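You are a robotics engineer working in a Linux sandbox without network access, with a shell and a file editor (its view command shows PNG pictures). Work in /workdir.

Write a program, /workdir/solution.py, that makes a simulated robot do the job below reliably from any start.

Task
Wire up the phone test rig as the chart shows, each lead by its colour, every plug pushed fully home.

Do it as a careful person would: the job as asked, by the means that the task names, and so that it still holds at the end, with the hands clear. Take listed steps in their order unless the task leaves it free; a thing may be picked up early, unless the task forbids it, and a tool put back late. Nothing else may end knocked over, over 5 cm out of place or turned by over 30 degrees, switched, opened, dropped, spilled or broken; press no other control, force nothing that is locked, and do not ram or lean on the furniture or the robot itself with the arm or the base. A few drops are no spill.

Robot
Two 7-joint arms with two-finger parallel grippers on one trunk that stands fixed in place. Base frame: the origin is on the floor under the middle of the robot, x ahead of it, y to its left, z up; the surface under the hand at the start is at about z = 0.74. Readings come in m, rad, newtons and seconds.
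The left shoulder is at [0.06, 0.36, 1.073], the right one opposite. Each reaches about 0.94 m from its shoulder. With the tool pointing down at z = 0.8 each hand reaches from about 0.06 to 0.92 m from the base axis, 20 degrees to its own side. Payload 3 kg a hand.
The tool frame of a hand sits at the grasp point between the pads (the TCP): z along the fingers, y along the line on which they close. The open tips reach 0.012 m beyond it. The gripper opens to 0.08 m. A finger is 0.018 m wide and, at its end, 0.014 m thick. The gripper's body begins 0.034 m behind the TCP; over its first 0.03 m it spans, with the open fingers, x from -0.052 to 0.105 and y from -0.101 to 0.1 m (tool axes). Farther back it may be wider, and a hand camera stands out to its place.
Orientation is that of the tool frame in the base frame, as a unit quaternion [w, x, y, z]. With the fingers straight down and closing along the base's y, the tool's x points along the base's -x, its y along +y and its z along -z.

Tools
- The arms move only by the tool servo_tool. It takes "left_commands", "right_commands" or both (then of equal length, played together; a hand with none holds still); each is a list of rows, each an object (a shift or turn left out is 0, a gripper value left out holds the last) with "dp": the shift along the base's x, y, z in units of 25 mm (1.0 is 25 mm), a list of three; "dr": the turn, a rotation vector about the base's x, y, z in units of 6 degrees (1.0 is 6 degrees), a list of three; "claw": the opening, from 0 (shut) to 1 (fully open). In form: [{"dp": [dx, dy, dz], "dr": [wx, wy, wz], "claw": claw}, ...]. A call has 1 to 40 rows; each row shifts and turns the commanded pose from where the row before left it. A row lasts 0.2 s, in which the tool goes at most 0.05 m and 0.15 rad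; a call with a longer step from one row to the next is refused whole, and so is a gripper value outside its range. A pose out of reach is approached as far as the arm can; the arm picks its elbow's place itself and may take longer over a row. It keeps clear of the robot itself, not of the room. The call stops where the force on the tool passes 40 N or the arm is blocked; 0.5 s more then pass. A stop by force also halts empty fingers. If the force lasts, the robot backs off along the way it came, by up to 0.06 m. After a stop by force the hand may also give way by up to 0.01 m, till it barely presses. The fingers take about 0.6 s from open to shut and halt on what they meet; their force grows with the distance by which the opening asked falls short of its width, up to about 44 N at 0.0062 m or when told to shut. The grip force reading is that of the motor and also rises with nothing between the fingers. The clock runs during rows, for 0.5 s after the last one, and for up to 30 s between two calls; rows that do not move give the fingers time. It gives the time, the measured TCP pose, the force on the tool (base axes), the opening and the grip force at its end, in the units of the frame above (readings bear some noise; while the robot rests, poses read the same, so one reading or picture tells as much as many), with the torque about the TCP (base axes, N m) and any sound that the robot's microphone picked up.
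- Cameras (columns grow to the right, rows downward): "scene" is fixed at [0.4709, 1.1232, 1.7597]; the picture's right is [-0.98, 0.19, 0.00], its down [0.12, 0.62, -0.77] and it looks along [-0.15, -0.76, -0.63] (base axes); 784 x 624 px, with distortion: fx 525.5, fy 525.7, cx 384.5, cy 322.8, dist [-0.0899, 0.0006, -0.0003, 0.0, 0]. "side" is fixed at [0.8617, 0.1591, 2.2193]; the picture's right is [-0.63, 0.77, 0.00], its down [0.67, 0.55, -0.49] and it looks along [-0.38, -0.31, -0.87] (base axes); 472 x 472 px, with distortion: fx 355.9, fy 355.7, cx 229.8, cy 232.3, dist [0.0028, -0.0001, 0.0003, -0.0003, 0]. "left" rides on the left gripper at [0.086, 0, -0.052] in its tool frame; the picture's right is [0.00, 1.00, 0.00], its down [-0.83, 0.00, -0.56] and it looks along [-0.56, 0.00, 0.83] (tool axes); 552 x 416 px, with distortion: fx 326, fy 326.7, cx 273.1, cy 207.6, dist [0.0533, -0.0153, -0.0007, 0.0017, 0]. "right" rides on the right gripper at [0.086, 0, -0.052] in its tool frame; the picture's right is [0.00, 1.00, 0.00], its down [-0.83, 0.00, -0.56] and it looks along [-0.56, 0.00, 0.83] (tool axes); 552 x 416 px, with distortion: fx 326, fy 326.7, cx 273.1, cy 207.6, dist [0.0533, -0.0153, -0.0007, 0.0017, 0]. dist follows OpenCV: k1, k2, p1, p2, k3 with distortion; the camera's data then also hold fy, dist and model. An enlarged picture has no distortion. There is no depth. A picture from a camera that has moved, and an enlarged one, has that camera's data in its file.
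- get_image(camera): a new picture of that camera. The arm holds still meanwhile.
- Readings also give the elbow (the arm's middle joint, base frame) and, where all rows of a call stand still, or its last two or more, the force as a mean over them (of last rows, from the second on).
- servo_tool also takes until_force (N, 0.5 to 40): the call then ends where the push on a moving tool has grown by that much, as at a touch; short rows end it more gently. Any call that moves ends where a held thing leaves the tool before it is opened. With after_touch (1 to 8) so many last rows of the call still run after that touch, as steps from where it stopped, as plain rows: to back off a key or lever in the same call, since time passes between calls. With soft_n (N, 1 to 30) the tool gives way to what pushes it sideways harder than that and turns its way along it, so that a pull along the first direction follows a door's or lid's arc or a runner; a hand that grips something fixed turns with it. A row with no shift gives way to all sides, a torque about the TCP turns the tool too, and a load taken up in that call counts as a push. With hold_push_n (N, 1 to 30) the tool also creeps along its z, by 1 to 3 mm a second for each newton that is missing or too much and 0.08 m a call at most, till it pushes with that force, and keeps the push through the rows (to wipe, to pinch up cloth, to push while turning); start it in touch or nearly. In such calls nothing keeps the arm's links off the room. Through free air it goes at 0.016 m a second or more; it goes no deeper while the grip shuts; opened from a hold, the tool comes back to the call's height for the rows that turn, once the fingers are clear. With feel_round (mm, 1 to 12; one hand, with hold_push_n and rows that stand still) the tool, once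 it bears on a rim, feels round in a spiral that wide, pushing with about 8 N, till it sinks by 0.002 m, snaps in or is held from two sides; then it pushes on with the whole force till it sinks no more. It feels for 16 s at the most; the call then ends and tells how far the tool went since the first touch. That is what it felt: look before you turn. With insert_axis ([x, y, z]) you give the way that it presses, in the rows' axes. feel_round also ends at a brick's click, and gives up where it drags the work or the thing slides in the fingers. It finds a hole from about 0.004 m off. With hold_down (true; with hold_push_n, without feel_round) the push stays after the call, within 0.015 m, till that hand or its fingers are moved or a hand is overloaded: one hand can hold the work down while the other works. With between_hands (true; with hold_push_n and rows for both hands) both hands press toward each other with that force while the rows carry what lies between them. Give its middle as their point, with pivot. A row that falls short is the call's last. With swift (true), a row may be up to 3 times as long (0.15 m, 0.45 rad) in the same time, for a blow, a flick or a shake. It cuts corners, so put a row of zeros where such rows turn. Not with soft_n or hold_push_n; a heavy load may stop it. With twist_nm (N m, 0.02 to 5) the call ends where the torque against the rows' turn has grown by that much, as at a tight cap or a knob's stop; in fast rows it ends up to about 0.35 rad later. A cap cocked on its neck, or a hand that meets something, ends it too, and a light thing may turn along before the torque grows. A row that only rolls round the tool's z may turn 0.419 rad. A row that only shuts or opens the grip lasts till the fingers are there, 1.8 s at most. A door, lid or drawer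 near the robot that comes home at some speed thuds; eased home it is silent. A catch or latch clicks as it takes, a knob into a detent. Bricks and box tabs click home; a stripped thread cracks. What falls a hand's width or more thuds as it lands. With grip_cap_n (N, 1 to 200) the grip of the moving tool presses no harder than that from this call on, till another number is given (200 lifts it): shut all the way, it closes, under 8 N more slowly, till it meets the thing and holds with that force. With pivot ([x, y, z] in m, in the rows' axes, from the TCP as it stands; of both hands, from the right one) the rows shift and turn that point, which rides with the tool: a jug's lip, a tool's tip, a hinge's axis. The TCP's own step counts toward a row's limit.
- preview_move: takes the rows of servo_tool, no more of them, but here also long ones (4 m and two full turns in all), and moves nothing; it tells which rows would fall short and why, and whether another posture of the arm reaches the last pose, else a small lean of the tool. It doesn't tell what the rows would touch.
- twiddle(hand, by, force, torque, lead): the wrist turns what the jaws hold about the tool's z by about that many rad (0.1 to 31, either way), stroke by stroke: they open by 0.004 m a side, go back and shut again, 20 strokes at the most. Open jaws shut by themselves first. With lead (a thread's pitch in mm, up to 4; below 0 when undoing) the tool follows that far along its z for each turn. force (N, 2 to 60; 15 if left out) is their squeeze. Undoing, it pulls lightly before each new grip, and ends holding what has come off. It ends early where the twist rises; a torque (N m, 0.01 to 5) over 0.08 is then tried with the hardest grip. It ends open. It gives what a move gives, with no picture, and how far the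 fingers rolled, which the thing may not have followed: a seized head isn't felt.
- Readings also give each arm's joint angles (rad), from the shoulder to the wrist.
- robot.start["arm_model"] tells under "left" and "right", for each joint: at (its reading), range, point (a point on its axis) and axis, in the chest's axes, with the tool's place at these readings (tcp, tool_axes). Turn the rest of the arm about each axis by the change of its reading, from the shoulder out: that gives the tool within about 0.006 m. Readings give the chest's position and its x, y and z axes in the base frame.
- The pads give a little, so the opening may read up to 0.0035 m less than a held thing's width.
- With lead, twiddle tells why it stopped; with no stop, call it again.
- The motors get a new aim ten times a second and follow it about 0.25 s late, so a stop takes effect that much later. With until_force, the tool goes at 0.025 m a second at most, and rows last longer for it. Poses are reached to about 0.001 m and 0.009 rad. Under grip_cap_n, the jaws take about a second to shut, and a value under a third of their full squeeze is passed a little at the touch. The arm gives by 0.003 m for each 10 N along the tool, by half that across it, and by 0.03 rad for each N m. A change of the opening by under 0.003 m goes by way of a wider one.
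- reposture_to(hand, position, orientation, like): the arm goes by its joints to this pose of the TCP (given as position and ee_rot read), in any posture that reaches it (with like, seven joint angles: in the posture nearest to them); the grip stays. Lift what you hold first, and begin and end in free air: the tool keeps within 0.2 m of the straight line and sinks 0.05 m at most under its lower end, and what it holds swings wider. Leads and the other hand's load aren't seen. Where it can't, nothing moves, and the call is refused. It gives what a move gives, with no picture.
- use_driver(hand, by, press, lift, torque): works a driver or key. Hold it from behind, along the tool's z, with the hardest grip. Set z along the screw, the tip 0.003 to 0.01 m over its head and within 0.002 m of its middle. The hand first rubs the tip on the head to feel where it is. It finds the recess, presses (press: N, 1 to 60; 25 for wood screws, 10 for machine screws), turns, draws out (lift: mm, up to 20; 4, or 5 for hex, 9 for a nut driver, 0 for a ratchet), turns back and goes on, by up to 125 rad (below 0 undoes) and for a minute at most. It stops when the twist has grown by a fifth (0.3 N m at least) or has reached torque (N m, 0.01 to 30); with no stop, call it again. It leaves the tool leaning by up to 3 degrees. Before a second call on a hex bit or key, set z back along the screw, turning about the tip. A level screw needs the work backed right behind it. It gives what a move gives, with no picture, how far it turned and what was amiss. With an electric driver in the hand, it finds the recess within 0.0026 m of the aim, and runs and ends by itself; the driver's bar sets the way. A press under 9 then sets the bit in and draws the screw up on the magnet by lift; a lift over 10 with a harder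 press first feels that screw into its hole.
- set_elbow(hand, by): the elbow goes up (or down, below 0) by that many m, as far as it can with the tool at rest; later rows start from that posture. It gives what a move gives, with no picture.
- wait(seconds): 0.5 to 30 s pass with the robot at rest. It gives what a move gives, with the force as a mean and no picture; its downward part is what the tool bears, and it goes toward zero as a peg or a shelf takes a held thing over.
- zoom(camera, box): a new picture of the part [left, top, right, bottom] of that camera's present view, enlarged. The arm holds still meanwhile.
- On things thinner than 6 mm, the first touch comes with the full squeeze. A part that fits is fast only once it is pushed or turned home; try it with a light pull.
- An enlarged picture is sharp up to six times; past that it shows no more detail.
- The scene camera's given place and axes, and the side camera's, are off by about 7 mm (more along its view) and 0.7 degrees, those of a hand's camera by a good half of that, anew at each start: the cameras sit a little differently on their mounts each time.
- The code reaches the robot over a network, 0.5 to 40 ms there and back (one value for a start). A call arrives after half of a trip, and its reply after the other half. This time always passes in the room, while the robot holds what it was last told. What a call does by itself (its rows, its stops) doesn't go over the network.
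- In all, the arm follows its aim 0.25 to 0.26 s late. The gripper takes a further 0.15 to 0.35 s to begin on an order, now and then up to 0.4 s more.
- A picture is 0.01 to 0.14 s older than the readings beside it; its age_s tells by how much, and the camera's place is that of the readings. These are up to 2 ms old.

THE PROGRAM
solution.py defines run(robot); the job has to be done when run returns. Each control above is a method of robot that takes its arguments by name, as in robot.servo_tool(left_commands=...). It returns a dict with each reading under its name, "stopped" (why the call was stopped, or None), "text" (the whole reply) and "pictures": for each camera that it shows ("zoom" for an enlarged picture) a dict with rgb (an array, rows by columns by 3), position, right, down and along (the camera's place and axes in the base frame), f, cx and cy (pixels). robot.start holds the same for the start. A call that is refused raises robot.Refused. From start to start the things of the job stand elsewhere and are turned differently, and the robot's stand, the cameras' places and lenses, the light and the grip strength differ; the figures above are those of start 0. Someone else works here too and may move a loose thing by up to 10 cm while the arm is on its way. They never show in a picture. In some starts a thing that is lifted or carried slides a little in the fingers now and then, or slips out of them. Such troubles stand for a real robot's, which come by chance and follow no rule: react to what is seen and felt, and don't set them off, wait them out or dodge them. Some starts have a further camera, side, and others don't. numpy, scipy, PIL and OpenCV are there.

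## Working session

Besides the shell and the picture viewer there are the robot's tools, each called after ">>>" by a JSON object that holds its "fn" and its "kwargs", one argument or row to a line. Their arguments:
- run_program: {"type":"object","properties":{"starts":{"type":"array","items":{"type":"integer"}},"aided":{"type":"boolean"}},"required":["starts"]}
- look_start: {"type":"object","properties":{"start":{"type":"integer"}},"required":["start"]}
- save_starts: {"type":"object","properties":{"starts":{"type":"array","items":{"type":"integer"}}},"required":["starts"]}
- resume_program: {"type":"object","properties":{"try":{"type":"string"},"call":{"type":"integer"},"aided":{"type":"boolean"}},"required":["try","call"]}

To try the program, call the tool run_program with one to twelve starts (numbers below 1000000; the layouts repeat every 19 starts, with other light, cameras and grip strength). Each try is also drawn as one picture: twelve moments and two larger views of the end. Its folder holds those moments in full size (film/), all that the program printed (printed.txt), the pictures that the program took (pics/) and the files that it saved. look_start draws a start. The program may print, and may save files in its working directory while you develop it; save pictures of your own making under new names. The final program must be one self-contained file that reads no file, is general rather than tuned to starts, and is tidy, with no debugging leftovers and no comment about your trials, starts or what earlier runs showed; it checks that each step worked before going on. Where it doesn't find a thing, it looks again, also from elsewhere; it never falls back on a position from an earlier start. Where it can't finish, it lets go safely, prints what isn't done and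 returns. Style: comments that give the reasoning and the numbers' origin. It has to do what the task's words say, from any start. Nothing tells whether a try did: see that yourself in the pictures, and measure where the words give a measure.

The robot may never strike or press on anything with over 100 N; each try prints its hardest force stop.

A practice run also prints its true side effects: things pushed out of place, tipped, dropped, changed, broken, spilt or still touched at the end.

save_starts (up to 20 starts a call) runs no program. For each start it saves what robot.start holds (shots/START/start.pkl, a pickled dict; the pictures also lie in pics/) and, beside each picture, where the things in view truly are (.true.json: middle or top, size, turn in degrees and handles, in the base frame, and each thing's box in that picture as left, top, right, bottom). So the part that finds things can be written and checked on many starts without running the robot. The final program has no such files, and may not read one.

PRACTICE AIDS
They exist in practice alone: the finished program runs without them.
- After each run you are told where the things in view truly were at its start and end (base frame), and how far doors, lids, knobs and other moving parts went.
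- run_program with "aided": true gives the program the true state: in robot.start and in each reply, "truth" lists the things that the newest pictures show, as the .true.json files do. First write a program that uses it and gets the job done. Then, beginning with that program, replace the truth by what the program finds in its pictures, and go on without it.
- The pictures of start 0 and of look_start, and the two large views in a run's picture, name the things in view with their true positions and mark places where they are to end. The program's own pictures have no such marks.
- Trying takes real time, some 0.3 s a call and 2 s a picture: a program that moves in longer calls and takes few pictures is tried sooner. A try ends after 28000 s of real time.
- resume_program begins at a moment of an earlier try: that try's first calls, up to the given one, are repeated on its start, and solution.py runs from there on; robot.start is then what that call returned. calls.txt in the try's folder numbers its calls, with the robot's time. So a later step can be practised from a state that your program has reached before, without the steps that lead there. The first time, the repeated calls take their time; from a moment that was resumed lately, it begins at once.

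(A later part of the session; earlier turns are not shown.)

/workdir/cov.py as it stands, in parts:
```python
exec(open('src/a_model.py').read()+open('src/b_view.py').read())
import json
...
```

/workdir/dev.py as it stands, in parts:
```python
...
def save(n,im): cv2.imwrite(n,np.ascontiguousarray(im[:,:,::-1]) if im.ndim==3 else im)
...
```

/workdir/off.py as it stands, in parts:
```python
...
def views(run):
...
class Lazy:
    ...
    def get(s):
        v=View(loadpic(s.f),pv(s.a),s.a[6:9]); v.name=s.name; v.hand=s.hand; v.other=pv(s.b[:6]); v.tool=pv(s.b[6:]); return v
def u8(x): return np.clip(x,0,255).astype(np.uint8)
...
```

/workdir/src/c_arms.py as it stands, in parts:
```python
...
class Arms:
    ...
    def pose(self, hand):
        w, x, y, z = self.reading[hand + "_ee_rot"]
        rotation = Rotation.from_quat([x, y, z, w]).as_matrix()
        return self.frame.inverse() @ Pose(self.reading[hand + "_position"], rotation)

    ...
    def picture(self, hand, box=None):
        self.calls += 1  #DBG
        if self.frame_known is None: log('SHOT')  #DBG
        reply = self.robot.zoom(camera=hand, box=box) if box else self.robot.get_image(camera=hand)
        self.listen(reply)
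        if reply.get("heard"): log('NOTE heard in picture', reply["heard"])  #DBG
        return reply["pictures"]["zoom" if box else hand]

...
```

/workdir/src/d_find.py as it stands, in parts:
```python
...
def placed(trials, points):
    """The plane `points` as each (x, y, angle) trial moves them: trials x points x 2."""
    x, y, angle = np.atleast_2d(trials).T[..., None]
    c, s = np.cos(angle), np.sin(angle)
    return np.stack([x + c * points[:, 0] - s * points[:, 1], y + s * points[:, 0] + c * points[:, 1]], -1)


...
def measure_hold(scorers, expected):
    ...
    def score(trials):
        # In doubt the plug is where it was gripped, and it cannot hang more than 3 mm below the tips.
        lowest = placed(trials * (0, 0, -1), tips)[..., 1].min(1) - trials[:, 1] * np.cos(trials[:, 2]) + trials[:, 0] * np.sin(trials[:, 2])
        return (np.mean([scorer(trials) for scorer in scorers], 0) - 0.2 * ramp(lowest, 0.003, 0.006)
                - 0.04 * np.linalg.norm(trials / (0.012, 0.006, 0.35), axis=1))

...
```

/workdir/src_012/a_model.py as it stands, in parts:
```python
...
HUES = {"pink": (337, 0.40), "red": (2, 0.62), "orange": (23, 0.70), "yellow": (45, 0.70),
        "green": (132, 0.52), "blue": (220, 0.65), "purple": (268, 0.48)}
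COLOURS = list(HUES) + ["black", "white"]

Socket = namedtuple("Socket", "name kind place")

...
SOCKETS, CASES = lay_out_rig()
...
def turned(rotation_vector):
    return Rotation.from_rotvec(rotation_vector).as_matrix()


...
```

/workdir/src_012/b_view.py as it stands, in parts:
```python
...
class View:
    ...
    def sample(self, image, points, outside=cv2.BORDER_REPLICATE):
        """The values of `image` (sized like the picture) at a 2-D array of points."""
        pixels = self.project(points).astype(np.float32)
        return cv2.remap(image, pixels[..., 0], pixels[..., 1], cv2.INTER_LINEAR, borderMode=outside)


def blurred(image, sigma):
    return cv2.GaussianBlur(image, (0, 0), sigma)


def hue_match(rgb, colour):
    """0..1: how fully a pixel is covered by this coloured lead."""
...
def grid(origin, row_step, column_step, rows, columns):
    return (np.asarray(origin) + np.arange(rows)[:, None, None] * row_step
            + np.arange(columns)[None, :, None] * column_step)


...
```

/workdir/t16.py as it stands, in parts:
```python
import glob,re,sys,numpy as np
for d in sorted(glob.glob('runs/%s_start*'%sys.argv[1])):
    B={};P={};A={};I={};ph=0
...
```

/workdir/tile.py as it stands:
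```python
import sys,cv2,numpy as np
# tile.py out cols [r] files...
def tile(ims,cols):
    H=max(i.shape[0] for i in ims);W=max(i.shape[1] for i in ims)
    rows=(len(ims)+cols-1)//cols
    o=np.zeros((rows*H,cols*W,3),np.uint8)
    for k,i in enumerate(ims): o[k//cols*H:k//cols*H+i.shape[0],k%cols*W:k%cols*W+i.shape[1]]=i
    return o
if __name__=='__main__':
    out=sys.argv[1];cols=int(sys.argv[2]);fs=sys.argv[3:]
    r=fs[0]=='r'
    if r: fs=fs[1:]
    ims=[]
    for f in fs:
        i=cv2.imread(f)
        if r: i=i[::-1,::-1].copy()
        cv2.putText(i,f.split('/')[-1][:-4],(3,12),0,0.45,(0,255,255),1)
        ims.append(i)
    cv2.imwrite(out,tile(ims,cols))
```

```bash
cd /workdir && python3 - <<'E'
f='src/d_find.py'; s=open(f).read()
a=s.index("        lowest = placed(trials"); b=s.index("\n",a)
s=s[:a]+'''        x, z, angle = trials.T[..., None]
        lowest = ((tips[:, 1] - z) * np.cos(angle) - (tips[:, 0] - x) * np.sin(angle)).min(1)'''+s[b:]
open(f,'w').write(s)
E
cat src/b_view.py; cat > t20.py <<'E'
from off import *
ims=[]
for run,k in (('012_start2',0),('012_start2',1),('012_start12',1),('012_start10',1),('012_start14',1),('012_start16',1)):
    v=[l for l in views(run) if l.tag=='chart'][k].get(); ims.append(cv2.resize(u8(v.rgb[::-1,::-1]),(552,416)))
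save('v/a.png',tile(ims,3))
E
rm -f v/a.png; python3 t20.py
```

```text
# ---------------------------------------------------------------------------------------------
# Pictures
# ---------------------------------------------------------------------------------------------

def stated_camera_pose(picture):
    axes = np.column_stack([picture[k] for k in ("right", "down", "along")])
    return Pose(picture["position"], Rotation.from_matrix(axes).as_matrix())


class View:
    """A picture, white-balanced, with its camera's pose."""

    def __init__(self, picture, pose, cast=(1, 1, 1)):
        self.picture, self.pose = picture, pose
        self.rgb = picture["rgb"].astype(np.float32) / np.float32(cast)

    def project(self, points):
        c = (np.asarray(points) - self.pose.p) @ self.pose.r
        depth = np.maximum(c[..., 2], 1e-4)
        # The lens model folds back far outside the picture, so such points are held at its rim.
        x, y = np.clip(c[..., 0] / depth, -1.3, 1.3), np.clip(c[..., 1] / depth, -1.3, 1.3)
        data = self.picture
        k1, k2, p1, p2, k3 = data.get("dist", np.zeros(5))
        rr = x * x + y * y
        gain = 1 + rr * (k1 + rr * (k2 + rr * k3))
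        u = x * gain + 2 * p1 * x * y + p2 * (rr + 2 * x * x)
        v = y * gain + 2 * p2 * x * y + p1 * (rr + 2 * y * y)
        return np.stack([data["f"] * u + data["cx"], data.get("fy", data["f"]) * v + data["cy"]], -1)

    def shows(self, points, border=0):
        pixels, size = self.project(points), np.array(self.rgb.shape[1::-1])
        return ((pixels >= border) & (pixels <= size - 1 - border)).all(-1)

    def sample(self, image, points, outside=cv2.BORDER_REPLICATE):
        """The values of `image` (sized like the picture) at a 2-D array of points."""
        pixels = self.project(points).astype(np.float32)
        return cv2.remap(image, pixels[..., 0], pixels[..., 1], cv2.INTER_LINEAR, borderMode=outside)


def blurred(image, sigma):
    return cv2.GaussianBlur(image, (0, 0), sigma)


def hue_match(rgb, colour):
    """0..1: how fully a pixel is covered by this coloured lead."""
    hue, saturation = HUES[colour]
    hsv = cv2.cvtColor(np.maximum(rgb, 1e-3).astype(np.float32), cv2.COLOR_RGB2HSV)
    off = np.abs((hsv[..., 0] - hue + 180) % 360 - 180)
    # The closest hues are 21 degrees apart; a half-covered pixel has half the saturation.
    return ramp(-off, -14, -8) * ramp(hsv[..., 1] / saturation, 0.25, 0.75) * ramp(hsv[..., 2], 12, 25)


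def colour_cast(picture):
    """The tint of the light and the camera, read off the grey that fills most of a bench view."""
    rgb = picture["rgb"].reshape(-1, 3).astype(np.float32) + 1
    grey = rgb[(rgb.min(1) > 0.72 * rgb.max(1)) & (rgb.max(1) > 50) & (rgb.max(1) < 220)]
    return np.median(grey / grey.mean(1, keepdims=True), 0)


def grid(origin, row_step, column_step, rows, columns):
    return (np.asarray(origin) + np.arange(rows)[:, None, None] * row_step
            + np.arange(columns)[None, :, None] * column_step)


# ---------------------------------------------------------------------------------------------
# Finding the rig, and calibrating the cameras on it
# ---------------------------------------------------------------------------------------------

def rough_rig_place(views):
    """The bench frame to about a centimetre, from the three coloured cases in base-frame views."""
    places = grid([0.5, -0.1, BENCH_Z], 0.006 * X, 0.006 * Y, 75, 140).reshape(-1, 1, 3)
    scores = []
    for box, colour in (("METER", "yellow"), ("PROGRAMMER", "red"), ("HUB", "blue")):
        low, high = CASES[box]
        across = np.linspace(low[1] + 0.008, high[1] - 0.008, 9)
        inside = [(x, y, z) for y in across
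                  for x, z in ((0.005, high[2]), (0.04, high[2]), (0, 0.008), (0, 0.02))]
        outside = [(x, y, 0) for y in across for x in (-0.008, -0.02)]
        outside += [(0, y, z) for y in (low[1] - 0.008, high[1] + 0.008) for z in (0.02, 0.04, 0.06)]
        best = 0
        for view in views:
            match = hue_match(view.rgb, colour).astype(np.float32)
            on, off = (view.sample(match, places + np.array(points), cv2.BORDER_CONSTANT).mean(1)
                       for points in (inside, outside))
            best = np.maximum(best, on - off)
        scores.append(best)
    total = np.sum(scores, 0)
    if total.max() < 1.0:       # less than two of the three cases fit
        raise Trouble("the instruments were not found")
    log('rough', places[total.argmax(), 0], np.array(scores)[:, total.argmax()])  #DBG
    return Pose(places[total.argmax(), 0])


FACE_STEP = 0.00025     # metres per pixel of a squared-up front panel


def line_strength(image):
    """Strong on thin lines and on edges alike, as an outline is one or the other by its case."""
    return blurred(np.abs(blurred(image, 1.2) - blurred(image, 3.5)), 1.5)


def socket_template(kind):
    """The two outlines printed round a socket: 15.5 mm across if round, else 21 x 15.5 mm."""
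    z, y = np.abs(np.mgrid[-40:41, -52:53]) * FACE_STEP
    inner = KINDS[kind].outline
    if len(inner) == 1:
        gaps = [np.hypot(y, z) - radius for radius in (inner[0], 0.0077)]
    else:
        gaps = [np.maximum(y - a, z - b) for a, b in (inner, (0.0105, 0.0077))]
    return sum(np.exp(-0.5 * (gap / 0.0009) ** 2) for gap in gaps).astype(np.float32)


def peak(score):
    """Row and column of the highest value, to a fraction of a pixel; None if it is at the rim."""
    i, j = np.unravel_index(score.argmax(), score.shape)
    if not (0 < i < score.shape[0] - 1 and 0 < j < score.shape[1] - 1):
        return None
    return np.array([k + 0.5 * (a - c) / min(a - 2 * b + c, -1e-9)
                     for k, (a, b, c) in ((i, score[i - 1:i + 2, j]), (j, score[i, j - 1:j + 2]))])


def find_sockets(view, reach):
    """(socket, pixel) for the sockets that the view shows within `reach` of where they should be."""
    grey, margin, found = np.log(view.rgb.mean(2) + 20), int(reach / FACE_STEP), []
    for socket in SOCKETS:
        if not view.shows(socket.place, 20) or unit(socket.place - view.pose.p)[0] < 0.45:
            continue
        template = socket_template(socket.kind)
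        rows, columns = np.array(template.shape) + 2 * margin
        corner = socket.place + FACE_STEP * (rows // 2 * Z + columns // 2 * Y)
        panel = view.sample(grey, grid(corner, -FACE_STEP * Z, -FACE_STEP * Y, rows, columns))
        score = cv2.matchTemplate(line_strength(panel), template, cv2.TM_CCOEFF_NORMED)
        at = peak(score)
        if at is not None and score.max() > 0.3:
            down, right = (at - margin) * FACE_STEP
            found.append((socket, view.project(socket.place - down * Z - right * Y)))
    return found


def calibrate(shots, bench):
    """Fit the bench frame and each camera's mounting error to pictures of the sockets.

    `shots` maps each hand to its pictures. Returns the frame, the errors and the mean miss.
    """
    def unpack(v):
        frame = Pose(bench.p + v[:3], turned(v[3] * Z))
        return frame, {hand: Pose(e[:3], turned(e[3:])) for hand, e in zip(shots, v[4:].reshape(-1, 6))}

    views = [(hand, stated_camera_pose(picture), View(picture, None))
             for hand in shots for picture in shots[hand]]

    def place_views(v):
        frame, errors = unpack(v)
        for hand, stated, view in views:
            view.pose = frame.inverse() @ stated @ errors[hand]

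    def misses(v):
        place_views(v)
        return np.concatenate([((view.project(places) - pixels) / view.picture["f"]
                                * np.linalg.norm(places - view.pose.p, axis=1)[:, None]).ravel()
                               for view, places, pixels in seen])

    # The data sheet's mounting errors (4 mm, 0.4 degrees) serve as a weak prior.
    spread = np.array([1, 1, 0.002, 0.1] + len(shots) * (3 * [0.004] + 3 * [0.007]))
    v = np.zeros(len(spread))
    for reach, noise in ((0.014, 0.001), (0.006, 0.0003), (0.003, 0.00015)):
        place_views(v)
        seen = [(view, np.array([s.place for s, _ in found]), np.array([p for _, p in found]))
                for _, _, view in views if (found := find_sockets(view, reach))]
        if len(seen) < 0.7 * len(views):
            raise Trouble("too few sockets were seen to calibrate the cameras")
        fit = least_squares(lambda u: np.r_[misses(u) / noise, u / spread], v, loss="cauchy", x_scale=0.001)
        v = fit.x
        log('calib', [len(s[1]) for s in seen], np.median(np.abs(misses(v))) * 1e3, v * 1e3)  #DBG
    calibrate.fit, calibrate.seen, calibrate.miss = fit, seen, misses(v)  #DBG
    return *unpack(v), np.median(np.abs(misses(v)))
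```

View /workdir/v/a.png

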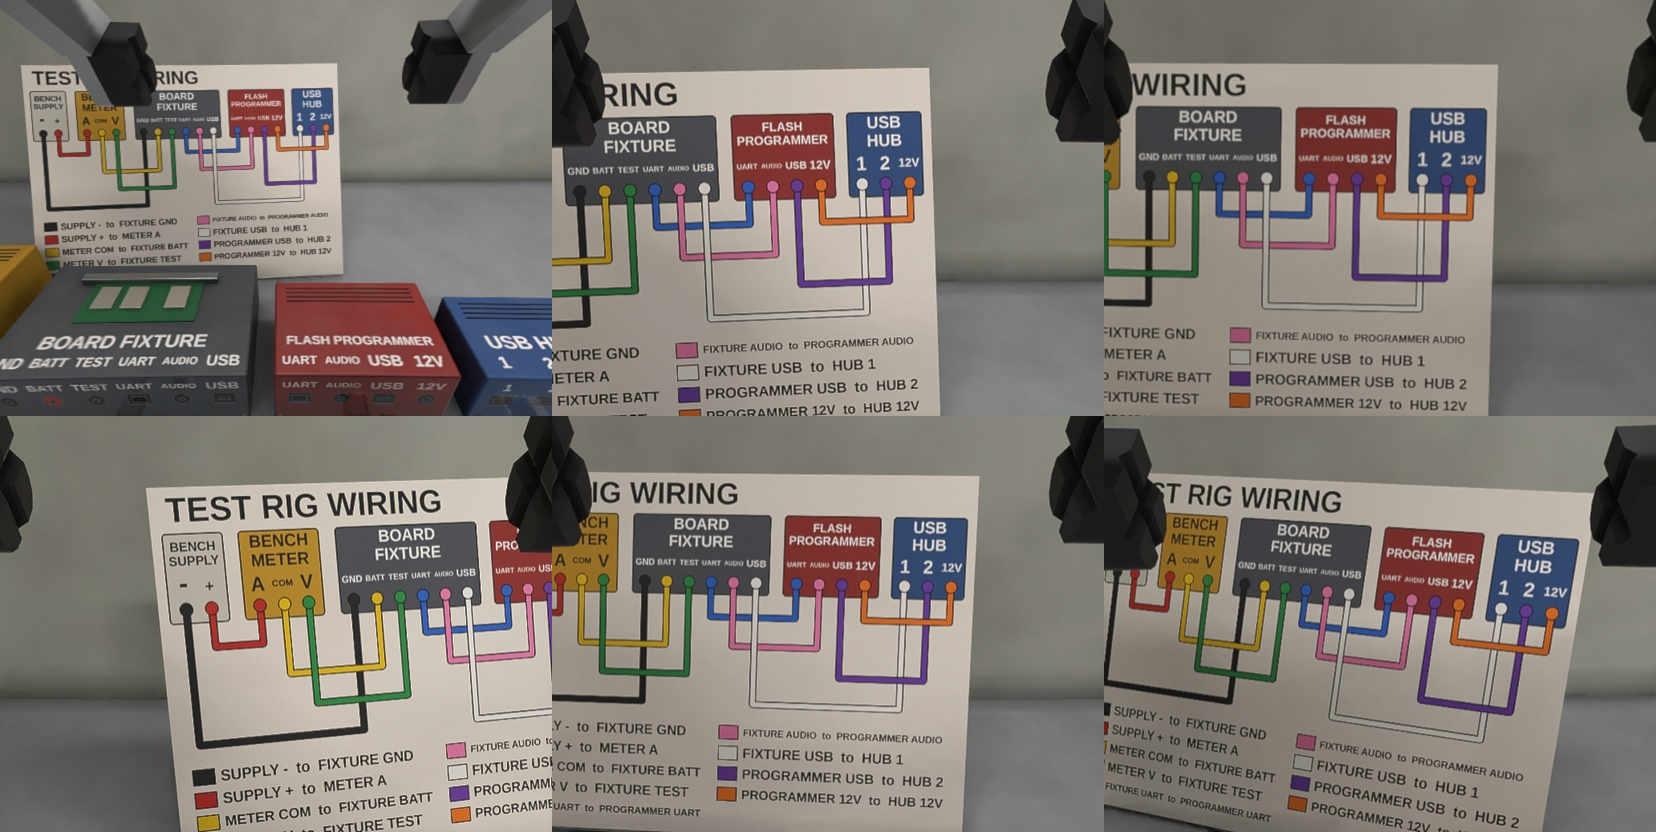

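```bash
cd /workdir && cat > src/f_chart.py <<'E'
# ---------------------------------------------------------------------------------------------
# Reading the chart
# ---------------------------------------------------------------------------------------------

# The chart draws a box for each instrument, with a dot in the lead's colour for each socket. Its
# proportions, in units of the dots' pitch: the gap between two boxes' dots, and a box's outline.
CHART_GAP, CHART_MARGIN, CHART_TOP, CHART_BOTTOM = 1.7, 0.6, -2.95, 0.5
CHART_DOTS = {socket.name: i + (CHART_GAP - 1) * list(CASES).index(socket.name.split()[0]) for i, socket in enumerate(SOCKETS)}
CHART_PLANE = 0.28      # it stands about this far behind the sockets
CASE_COLOURS = {"METER": "yellow", "PROGRAMMER": "red", "HUB": "blue"}


def coloured_boxes(rgb, colour):
    """The corners of the three largest patches of a colour, clockwise from the top left."""
    mask = (hue_match(rgb, colour) > 0.5).astype(np.uint8)
    # Lettering is filled in, and the drawn wires (5 mm wide) are cut off.
    mask = cv2.morphologyEx(cv2.morphologyEx(mask, cv2.MORPH_CLOSE, np.ones((9, 9))), cv2.MORPH_CLOSE, np.ones((3, 3)))
    outlines, _ = cv2.findContours(mask, cv2.RETR_EXTERNAL, cv2.CHAIN_APPROX_NONE)
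    mask = cv2.morphologyEx(cv2.drawContours(mask, outlines, -1, 1, cv2.FILLED), cv2.MORPH_OPEN, np.ones((21, 21)))
    outlines, _ = cv2.findContours(mask, cv2.RETR_EXTERNAL, cv2.CHAIN_APPROX_NONE)
    return [outline[(outline[:, 0] @ [[-1, 1, 1, -1], [-1, -1, 1, 1]]).argmax(0), 0]
            for outline in sorted(outlines, key=cv2.contourArea)[-3:]]


def dot_colour(rgb):
    """The colour of a dot, given relative to the paper's."""
    if rgb.min() + 0.08 > 0.7 * (rgb.max() + 0.08):
        return "black" if rgb.max() < 0.5 else "white"
    hue = cv2.cvtColor(np.float32([[rgb]]), cv2.COLOR_RGB2HSV)[0, 0, 0]
    return min(HUES, key=lambda colour: abs((hue - HUES[colour][0] + 180) % 360 - 180))


def read_chart(view):
    """The two sockets of each lead, by colour; None unless the view shows the chart clearly."""
    # Squared up at 1 mm a pixel, from 0.35 m down to where the real cases would come into sight.
    rgb = view.sample(view.rgb, grid([CHART_PLANE, view.pose.p[1] + 0.45, 0.35], -0.001 * Z, -0.001 * Y, 280, 900), cv2.BORDER_CONSTANT)
    read_chart.rgb = rgb  #DBG
    drawn = []
    for box in CASE_COLOURS:
        dots = [u for name, u in CHART_DOTS.items() if name.startswith(box)]
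        left, right = dots[0] - CHART_MARGIN, dots[-1] + CHART_MARGIN
        drawn += [(left, CHART_TOP), (right, CHART_TOP), (right, CHART_BOTTOM), (left, CHART_BOTTOM)]
    for boxes in product(*(coloured_boxes(rgb, colour) for colour in CASE_COLOURS.values())):
        mapping, _ = cv2.findHomography(np.float32(drawn), np.vstack(boxes).astype(np.float32))
        if mapping is None:
            continue

        def pixels(points):
            return cv2.perspectiveTransform(np.float32([points]), mapping)

        def colours(points):
            return cv2.remap(blurred(rgb, 1), pixels(points), None, cv2.INTER_LINEAR)[0]

        read_chart.pixels = pixels; read_chart.miss = np.abs(pixels(drawn) - np.vstack(boxes)).mean()  #DBG
        read_chart.back = cv2.perspectiveTransform(np.float32([np.vstack(boxes)]), np.linalg.inv(mapping))[0]  #DBG
        # Just under the boxes, the paper is bare between the wires.
        paper = np.median(colours([(u + 0.5, 0.85) for u in CHART_DOTS.values()]), 0) + 1
        wiring = {}
        for socket, dot in zip(SOCKETS, colours([(u, 0) for u in CHART_DOTS.values()])):
            wiring.setdefault(dot_colour(dot / paper), []).append(socket)
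        read_chart.dots = colours([(u, 0) for u in CHART_DOTS.values()]) / paper  #DBG
        # A misplaced or misread row would not give every lead exactly two ends.
        if all(len(sockets) == 2 for sockets in wiring.values()):
            return wiring
    return None
E
cat > t21.py <<'E'
from off import *
ims=[];D=[];B=[]
for d in sorted(glob.glob('runs/%s_start*'%sys.argv[1])):
  for l in [l for l in views(d[5:]) if l.tag=='chart' and 'zoom' not in l.name]:
    read_chart.pixels=None
    w=read_chart(l.get()); ok=w and {c:tuple([s.name for s in SOCKETS].index(s.name) for s in ss) for c,ss in w.items()}
    print(d[9:],w and ok=={"red": (1, 2), "yellow": (3, 6), "green": (4, 7), "black": (0, 5), "orange": (14, 17),"purple": (13, 16), "blue": (8, 11), "pink": (9, 12), "white": (10, 15)}, read_chart.pixels and round(float(read_chart.miss),1),end=' | ')
    im=u8(read_chart.rgb).copy()
    if read_chart.pixels:
        for p in read_chart.pixels([(u,0) for u in CHART_DOTS.values()])[0]: cv2.circle(im,tuple(int(round(v)) for v in p),1,(0,255,255),-1)
    if w: D.append(read_chart.dots); B.append(read_chart.back)
    ims.append(cv2.resize(im[20:220],(540,120),interpolation=cv2.INTER_AREA) if len(sys.argv)<3 else im[20:220,50:850])
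save('v/a.png',tile(ims,3 if len(sys.argv)<3 else 2))
D=np.array(D,np.float32); H=cv2.cvtColor(D,cv2.COLOR_RGB2HSV)
print(); print('hue',H[...,0].min(0).round(),H[...,0].max(0).round()); print('neutral',((D.min(2)+.08)/(D.max(2)+.08)).min(0).round(2),((D.min(2)+.08)/(D.max(2)+.08)).max(0).round(2)); print('max',D.max(2).min(0).round(2),D.max(2).max(0).round(2)); print(np.median(B,0).round(2).T)
E
rm -f v/a.png; python3 t21.py 012 big
```

```text
start10 None 4.2 | start12 None 5.0 | start13 None 4.8 | start14 None 4.0 | start15 None 2.8 | start16 None 3.1 | start17 None 3.2 | start2 None 4.6 | start3 None 3.5 | start4 None 2.4 | start6 None 4.0 | start9 None 1.5 | Traceback (most recent call last):
  File "/workdir/t21.py", line 14, in <module>
    D=np.array(D,np.float32); H=cv2.cvtColor(D,cv2.COLOR_RGB2HSV)
                                ~~~~~~~~~~~~^^^^^^^^^^^^^^^^^^^^^
cv2.error: OpenCV(4.12.0) /io/opencv/modules/imgproc/src/color.cpp:199: error: (-215:Assertion failed) !_src.empty() in function 'cvtColor'
```

View /workdir/v/a.png

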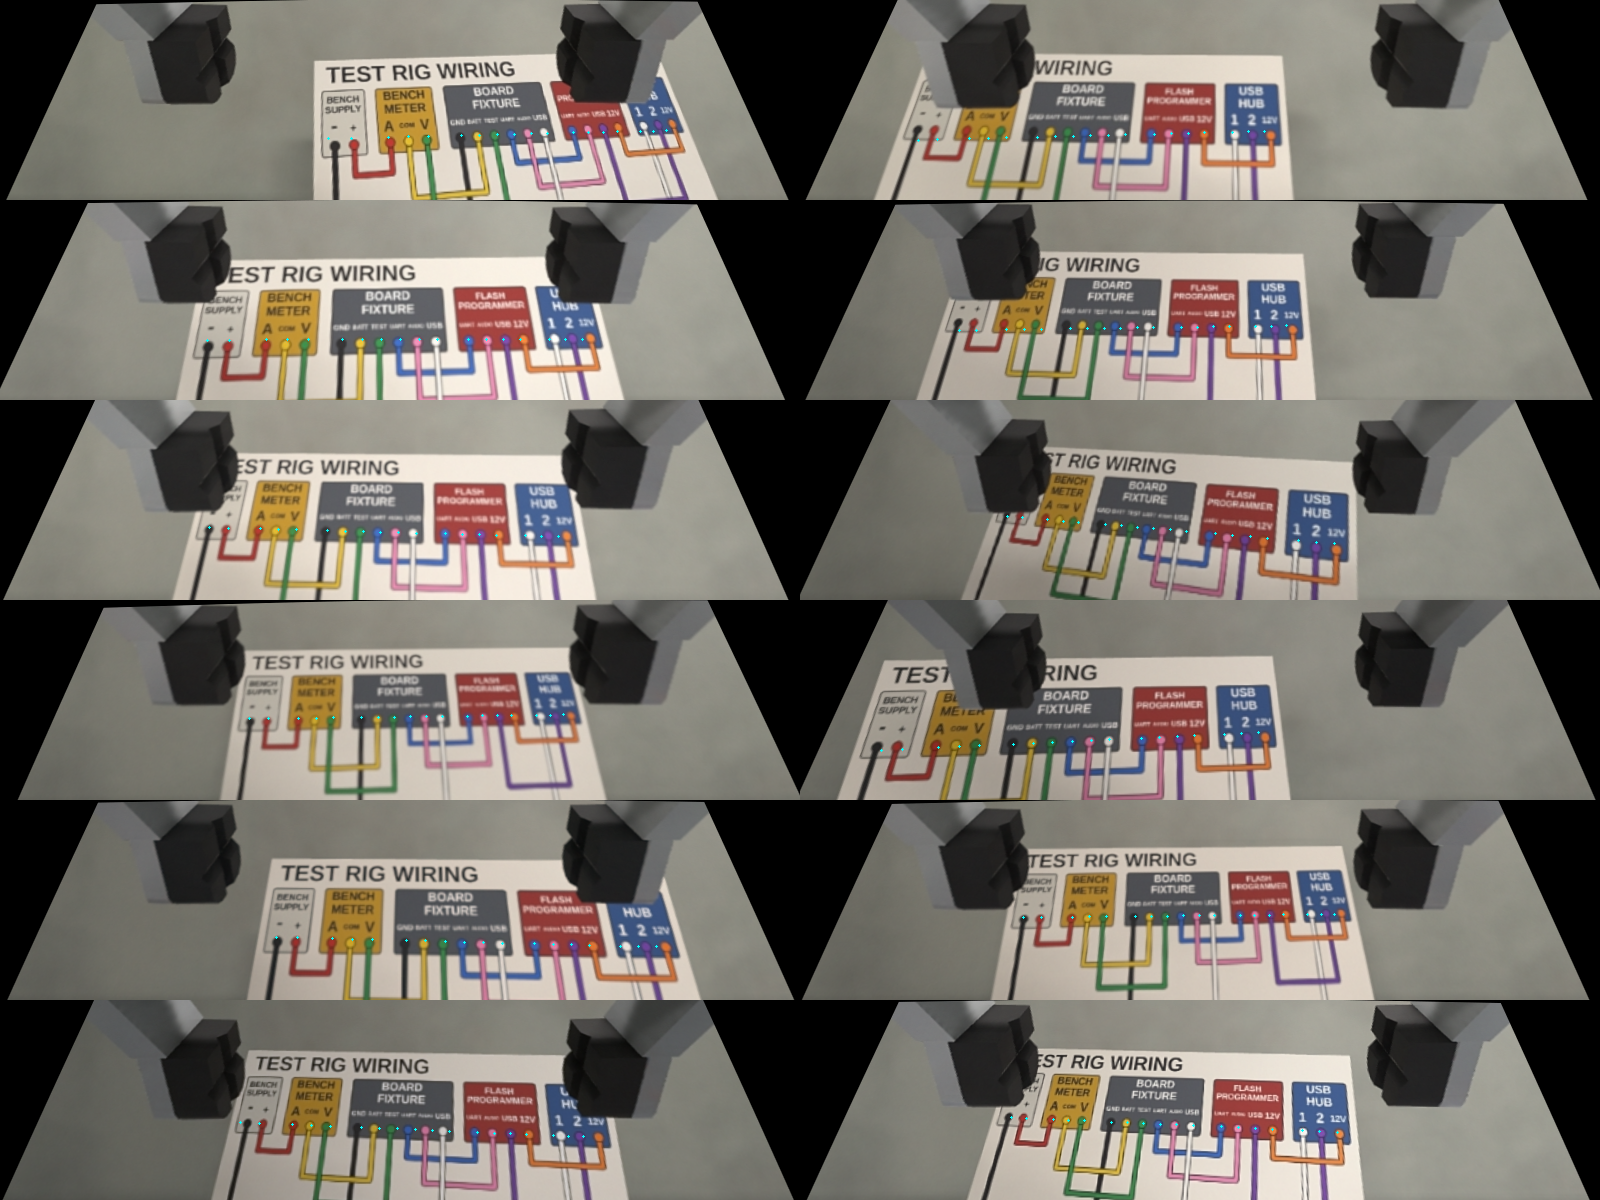

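```bash
cd /workdir && python3 - <<'E'
f='src/f_chart.py'; s=open(f).read()
a=s.index("    # Lettering is filled"); b=s.index("    return [outline[")
s=s[:a]+'''    # Lettering and dots are filled in, and the drawn wires (6 mm wide) are cut off.
    mask = cv2.morphologyEx(mask, cv2.MORPH_CLOSE, np.ones((1, 17)))
    mask = cv2.morphologyEx(cv2.morphologyEx(mask, cv2.MORPH_CLOSE, np.ones((15, 1))), cv2.MORPH_OPEN, np.ones((15, 15)))
    outlines, _ = cv2.findContours(mask, cv2.RETR_EXTERNAL, cv2.CHAIN_APPROX_NONE)
'''+s[b:]
s=s.replace('''    rgb = view.sample(view.rgb, grid([CHART_PLANE, view.pose.p[1] + 0.45, 0.35], -0.001 * Z, -0.001 * Y, 280, 900), cv2.BORDER_CONSTANT)''','''    down = -0.001 * (turned(CHART_LEAN * Y) @ Z)
    rgb = view.sample(view.rgb, grid([CHART_TOP_X, view.pose.p[1] + 0.45, 0.35], down, -0.001 * Y, 280, 900), cv2.BORDER_CONSTANT)''')
s=s.replace("CHART_PLANE = 0.28      # it stands about this far behind the sockets","CHART_TOP_X, CHART_LEAN = 0.33, np.radians(15)      # it leans back behind the cases, about like this")
open(f,'w').write(s)
s=open('t21.py').read()
s=s.replace("    if w: D.append","    if not w and read_chart.pixels: print(''.join(dot_colour(d)[:2]+' ' for d in read_chart.dots))\n    if read_chart.pixels and read_chart.miss<2: D.append")
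open('t21.py','w').write(s)
E
rm -f v/a.png; python3 t21.py 012 big
```

```text
start10 None 4.0 | wh wh or ye ye bl ye gr bl wh wh bl pi pu or wh bl bl 
start12 None 4.0 | wh wh or ye ye bl ye gr bl pi wh bl pi pu or wh bl wh 
start13 True 2.5 | start14 None 2.9 | wh wh or ye ye bl ye gr bl pi wh bl pi pu or wh pu or 
start15 True 1.4 | start16 True 1.6 | start17 None 2.3 | bl re or ye gr bl ye gr bl pi wh bl pi pu or wh pu or 
start2 None 2.9 | bl wh re ye gr bl ye gr bl pi wh bl pi pu or wh pu or 
start3 True 2.3 | start4 True 1.2 | start6 None 3.7 | wh wh or ye ye bl ye gr bl pi wh bl pi pu or wh pu or 
start9 True 1.1 | 
hue [208.   1.   4.  48.  95. 218.  49. 138. 220. 324. 209. 222. 326. 268.
  22. 209. 257.  18.] [296.   3.   8.  49. 122. 225.  50. 139. 221. 325. 219. 225. 329. 270.
  25. 217. 263.  25.]
neutral [0.94 0.47 0.35 0.32 0.55 0.91 0.35 0.51 0.38 0.67 0.95 0.4  0.63 0.49
 0.33 0.93 0.48 0.37] [0.98 0.59 0.37 0.34 0.59 0.94 0.39 0.54 0.42 0.68 0.96 0.44 0.66 0.51
 0.37 0.95 0.51 0.53]
max [0.21 0.65 0.72 0.89 0.56 0.23 0.93 0.59 0.78 0.83 0.94 0.85 0.98 0.73
 0.97 1.07 0.77 0.85] [0.25 0.69 0.77 0.96 0.59 0.25 0.96 0.64 0.88 0.96 1.04 0.9  1.03 0.79
 1.05 1.22 0.87 1.07]
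[[ 2.22  5.1   5.1   2.21 12.59 16.59 16.59 12.58 17.36 20.34 20.33 17.4 ]
 [-2.94 -2.96  0.5   0.5  -2.97 -2.96  0.53  0.5  -2.95 -2.93  0.5   0.48]]
```

```bash
cd /workdir && sed -i 's/= 1.7, 0.6, -2.95, 0.5/= 1.7, 0.48, -2.95, 0.5/; s/0.7 \* (rgb.max() + 0.08)/0.8 * (rgb.max() + 0.08)/' src/f_chart.py && cat > t22.py <<'E'
from off import *
ims=[]
for run in ('012_start9','012_start4','012_start15','012_start17','012_start16','012_start3'):
    l=[l for l in views(run) if l.tag=='chart'][0]; w=read_chart(l.get())
    g=np.stack(np.meshgrid(np.arange(-1,21,1/60),np.arange(-1,1.2,1/60)),-1)
    im=u8(cv2.remap(read_chart.rgb,read_chart.pixels(g.reshape(-1,2)).reshape(g.shape),None,cv2.INTER_CUBIC))
    for u in CHART_DOTS.values(): cv2.circle(im,(int((u+1)*60),60),3,(0,255,255),-1)
    ims.append(im)
save('v/a.png',np.vstack(ims))
E
rm -f v/a.png; python3 t21.py 012 big | head -8; python3 t22.py
```

```text
start10 None 3.5 | wh wh or ye ye bl ye gr bl pi wh bl pi pu or wh bl bl 
start12 None 3.2 | wh wh re ye gr bl ye gr bl pi wh bl pi pu or wh bl pu 
start13 True 1.7 | start14 None 2.3 | wh wh re ye gr bl ye gr bl pi wh bl pi pu or wh pu or 
start15 True 0.4 | start16 True 0.6 | start17 None 1.6 | bl re or ye gr bl ye gr bl pi wh bl pi pu or wh pu or 
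start2 True 2.0 | start3 None 1.6 | bl re or ye gr bl ye gr bl pi wh bl pi pu or wh pu or 
start4 True 0.5 | start6 None 3.2 | wh wh or ye ye bl ye gr bl pi wh bl pi pu or wh pu or 
start9 True 0.2 | 
hue [ 29.   1.   3.  48. 102. 218.  49. 138. 220. 324. 210. 221. 326. 265.
```

View /workdir/v/a.png

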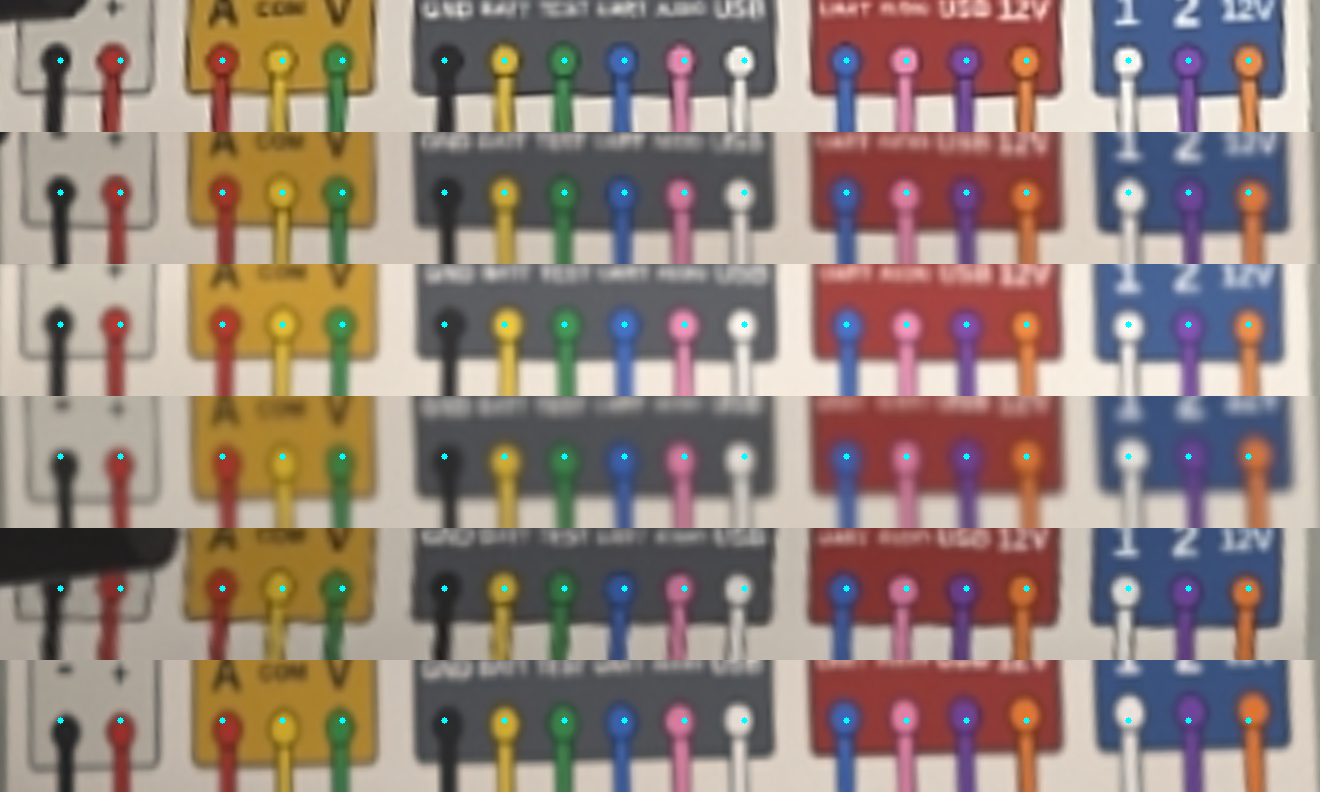

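```bash
cd /workdir && cat > src/f_chart.py <<'E'
# ---------------------------------------------------------------------------------------------
# Reading the chart
# ---------------------------------------------------------------------------------------------

# The chart draws the instruments as a row of boxes. From a dot for each socket, a wire in the
# lead's colour runs down. Its proportions are in units of the dots' pitch, from the first dot.
CHART_DOTS = {socket.name: i + 0.71 * list(CASES).index(socket.name.split()[0]) for i, socket in enumerate(SOCKETS)}
CHART_BOX = (0.48, -2.95, 0.5)      # how far a box reaches beyond its dots, its top and its bottom
CHART_STUBS = 0.85                  # here the wires have left the boxes and not yet turned aside


def coloured_boxes(rgb, colour):
    """The corners of the three largest patches of a colour, clockwise from the top left."""
    mask = (hue_match(rgb, colour) > 0.5).astype(np.uint8)
    # At 1 mm a pixel, these sizes fill in the dots and the lettering, and cut off the wires.
    for step, size in ((cv2.MORPH_CLOSE, (1, 17)), (cv2.MORPH_CLOSE, (15, 1)), (cv2.MORPH_OPEN, (15, 15))):
        mask = cv2.morphologyEx(mask, step, np.ones(size))
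    outlines, _ = cv2.findContours(mask, cv2.RETR_EXTERNAL, cv2.CHAIN_APPROX_NONE)
    return [outline[(outline[:, 0] @ [[-1, 1, 1, -1], [-1, -1, 1, 1]]).argmax(0), 0]
            for outline in sorted(outlines, key=cv2.contourArea)[-3:]]


def wire_colour(rgb):
    """The colour of a drawn wire, from a patch that it half fills, relative to bare paper."""
    if np.ptp(rgb) < 0.09:      # pink, the palest colour, reaches twice that
        return "black" if rgb.mean() < 0.77 else "white"
    hue = cv2.cvtColor(np.float32([[rgb]]), cv2.COLOR_RGB2HSV)[0, 0, 0]
    return min(HUES, key=lambda colour: abs((hue - HUES[colour][0] + 180) % 360 - 180))


def read_chart(view):
    """The two sockets of each lead, by colour; None unless the view shows the chart clearly."""
    # It leans back behind the cases; squaring that plane up leaves the real cases out of the picture.
    plane = grid([0.33, view.pose.p[1] + 0.45, 0.35], -0.001 * turned(np.radians(15) * Y) @ Z, -0.001 * Y, 280, 900)
    rgb = view.sample(view.rgb, plane, cv2.BORDER_CONSTANT)
    read_chart.rgb = rgb  #DBG
    (margin, top, bottom), drawn = CHART_BOX, []
    for box in CASE_COLOURS:
        dots = [u for name, u in CHART_DOTS.items() if name.startswith(box)]
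        drawn += [(dots[0] - margin, top), (dots[-1] + margin, top), (dots[-1] + margin, bottom), (dots[0] - margin, bottom)]
    row = np.float32([(u + across, CHART_STUBS) for u in CHART_DOTS.values() for across in np.linspace(-0.5, 0.5, 21)])
    for boxes in product(*(coloured_boxes(rgb, colour) for colour in CASE_COLOURS.values())):
        mapping, _ = cv2.findHomography(np.float32(drawn), np.vstack(boxes).astype(np.float32))
        if mapping is None:
            continue
        stubs = cv2.remap(blurred(rgb, 1), cv2.perspectiveTransform(row[None], mapping), None, cv2.INTER_LINEAR)
        stubs = stubs.reshape(len(SOCKETS), -1, 3) + 1
        paper = np.median(stubs[:, [0, -1]], (0, 1))
        wiring = {}
        for socket, stub in zip(SOCKETS, stubs):
            # The light falls off along the sheet, so the paper beside each wire sets its level.
            wiring.setdefault(wire_colour(stub[5:16].mean(0) / paper / (stub / paper).mean(1).max()), []).append(socket)
        read_chart.pixels = lambda p: cv2.perspectiveTransform(np.float32([p]), mapping); read_chart.miss = np.abs(read_chart.pixels(drawn) - np.vstack(boxes)).mean(); read_chart.dots = np.array([stub[5:16].mean(0) / paper / (stub / paper).mean(1).max() for stub in stubs])  #DBG
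        # A misplaced or misread row would not give every lead exactly two ends.
        if all(len(sockets) == 2 for sockets in wiring.values()):
            return wiring
    return None
E
python3 - <<'E'
def sub(f,a,b):
    s=open(f).read(); assert s.count(a)==1,(f,a); open(f,'w').write(s.replace(a,b))
sub('src/a_model.py','COLOURS = list(HUES) + ["black", "white"]\n','COLOURS = list(HUES) + ["black", "white"]\nCASE_COLOURS = {"METER": "yellow", "PROGRAMMER": "red", "HUB": "blue"}\n')
sub('src/b_view.py','(("METER", "yellow"), ("PROGRAMMER", "red"), ("HUB", "blue"))','CASE_COLOURS.items()')
s=open('t21.py').read()
s=s.replace('dot_colour','wire_colour').replace('; B.append(read_chart.back)','').replace('(u,0) for','(u,.85) for')
s=s[:s.index("print(); print('hue'")]+"np.set_printoptions(linewidth=200); print(); print(H[...,0].min(0).round(),H[...,0].max(0).round(),np.ptp(D,axis=2).min(0).round(2),np.ptp(D,axis=2).max(0).round(2),D.mean(2).min(0).round(2),D.mean(2).max(0).round(2),sep='\\n')\n"
open('t21.py','w').write(s)
E
python3 t21.py 012 big
```

```text
start10 None 3.5 | bl re or ye ye bl ye gr bl pi wh bl pi pu or wh pu wh 
start12 None 3.2 | wh re re ye gr bl ye gr bl pi wh bl pi pu or bl pu re 
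start13 True 1.7 | start14 True 2.2 | start15 True 0.4 | start16 True 0.6 | start17 True 1.6 | start2 True 2.0 | start3 True 1.6 | start4 True 0.5 | start6 None 3.2 | bl re or ye ye bl ye gr bl pi wh bl pi pu or wh pu or 
start9 True 0.2 | 
[ 30.   1.   1.  46. 123. 174.  47. 135. 222. 325. 210. 221. 324. 260.  19. 209. 259.  20.]
[356.   3.   8.  49. 136. 319.  49. 138. 224. 328. 231. 225. 330. 264.  23. 220. 262.  24.]
[0.   0.15 0.19 0.26 0.11 0.   0.27 0.12 0.21 0.15 0.01 0.23 0.16 0.16 0.25 0.03 0.15 0.23]
[0.01 0.23 0.26 0.34 0.15 0.01 0.31 0.15 0.26 0.18 0.02 0.27 0.18 0.19 0.29 0.03 0.2  0.29]
[0.6  0.7  0.65 0.75 0.65 0.58 0.75 0.65 0.69 0.78 0.89 0.7  0.8  0.68 0.7  0.89 0.68 0.71]
[0.67 0.78 0.71 0.81 0.73 0.64 0.8  0.69 0.75 0.83 0.93 0.74 0.82 0.72 0.76 0.92 0.76 0.77]
```

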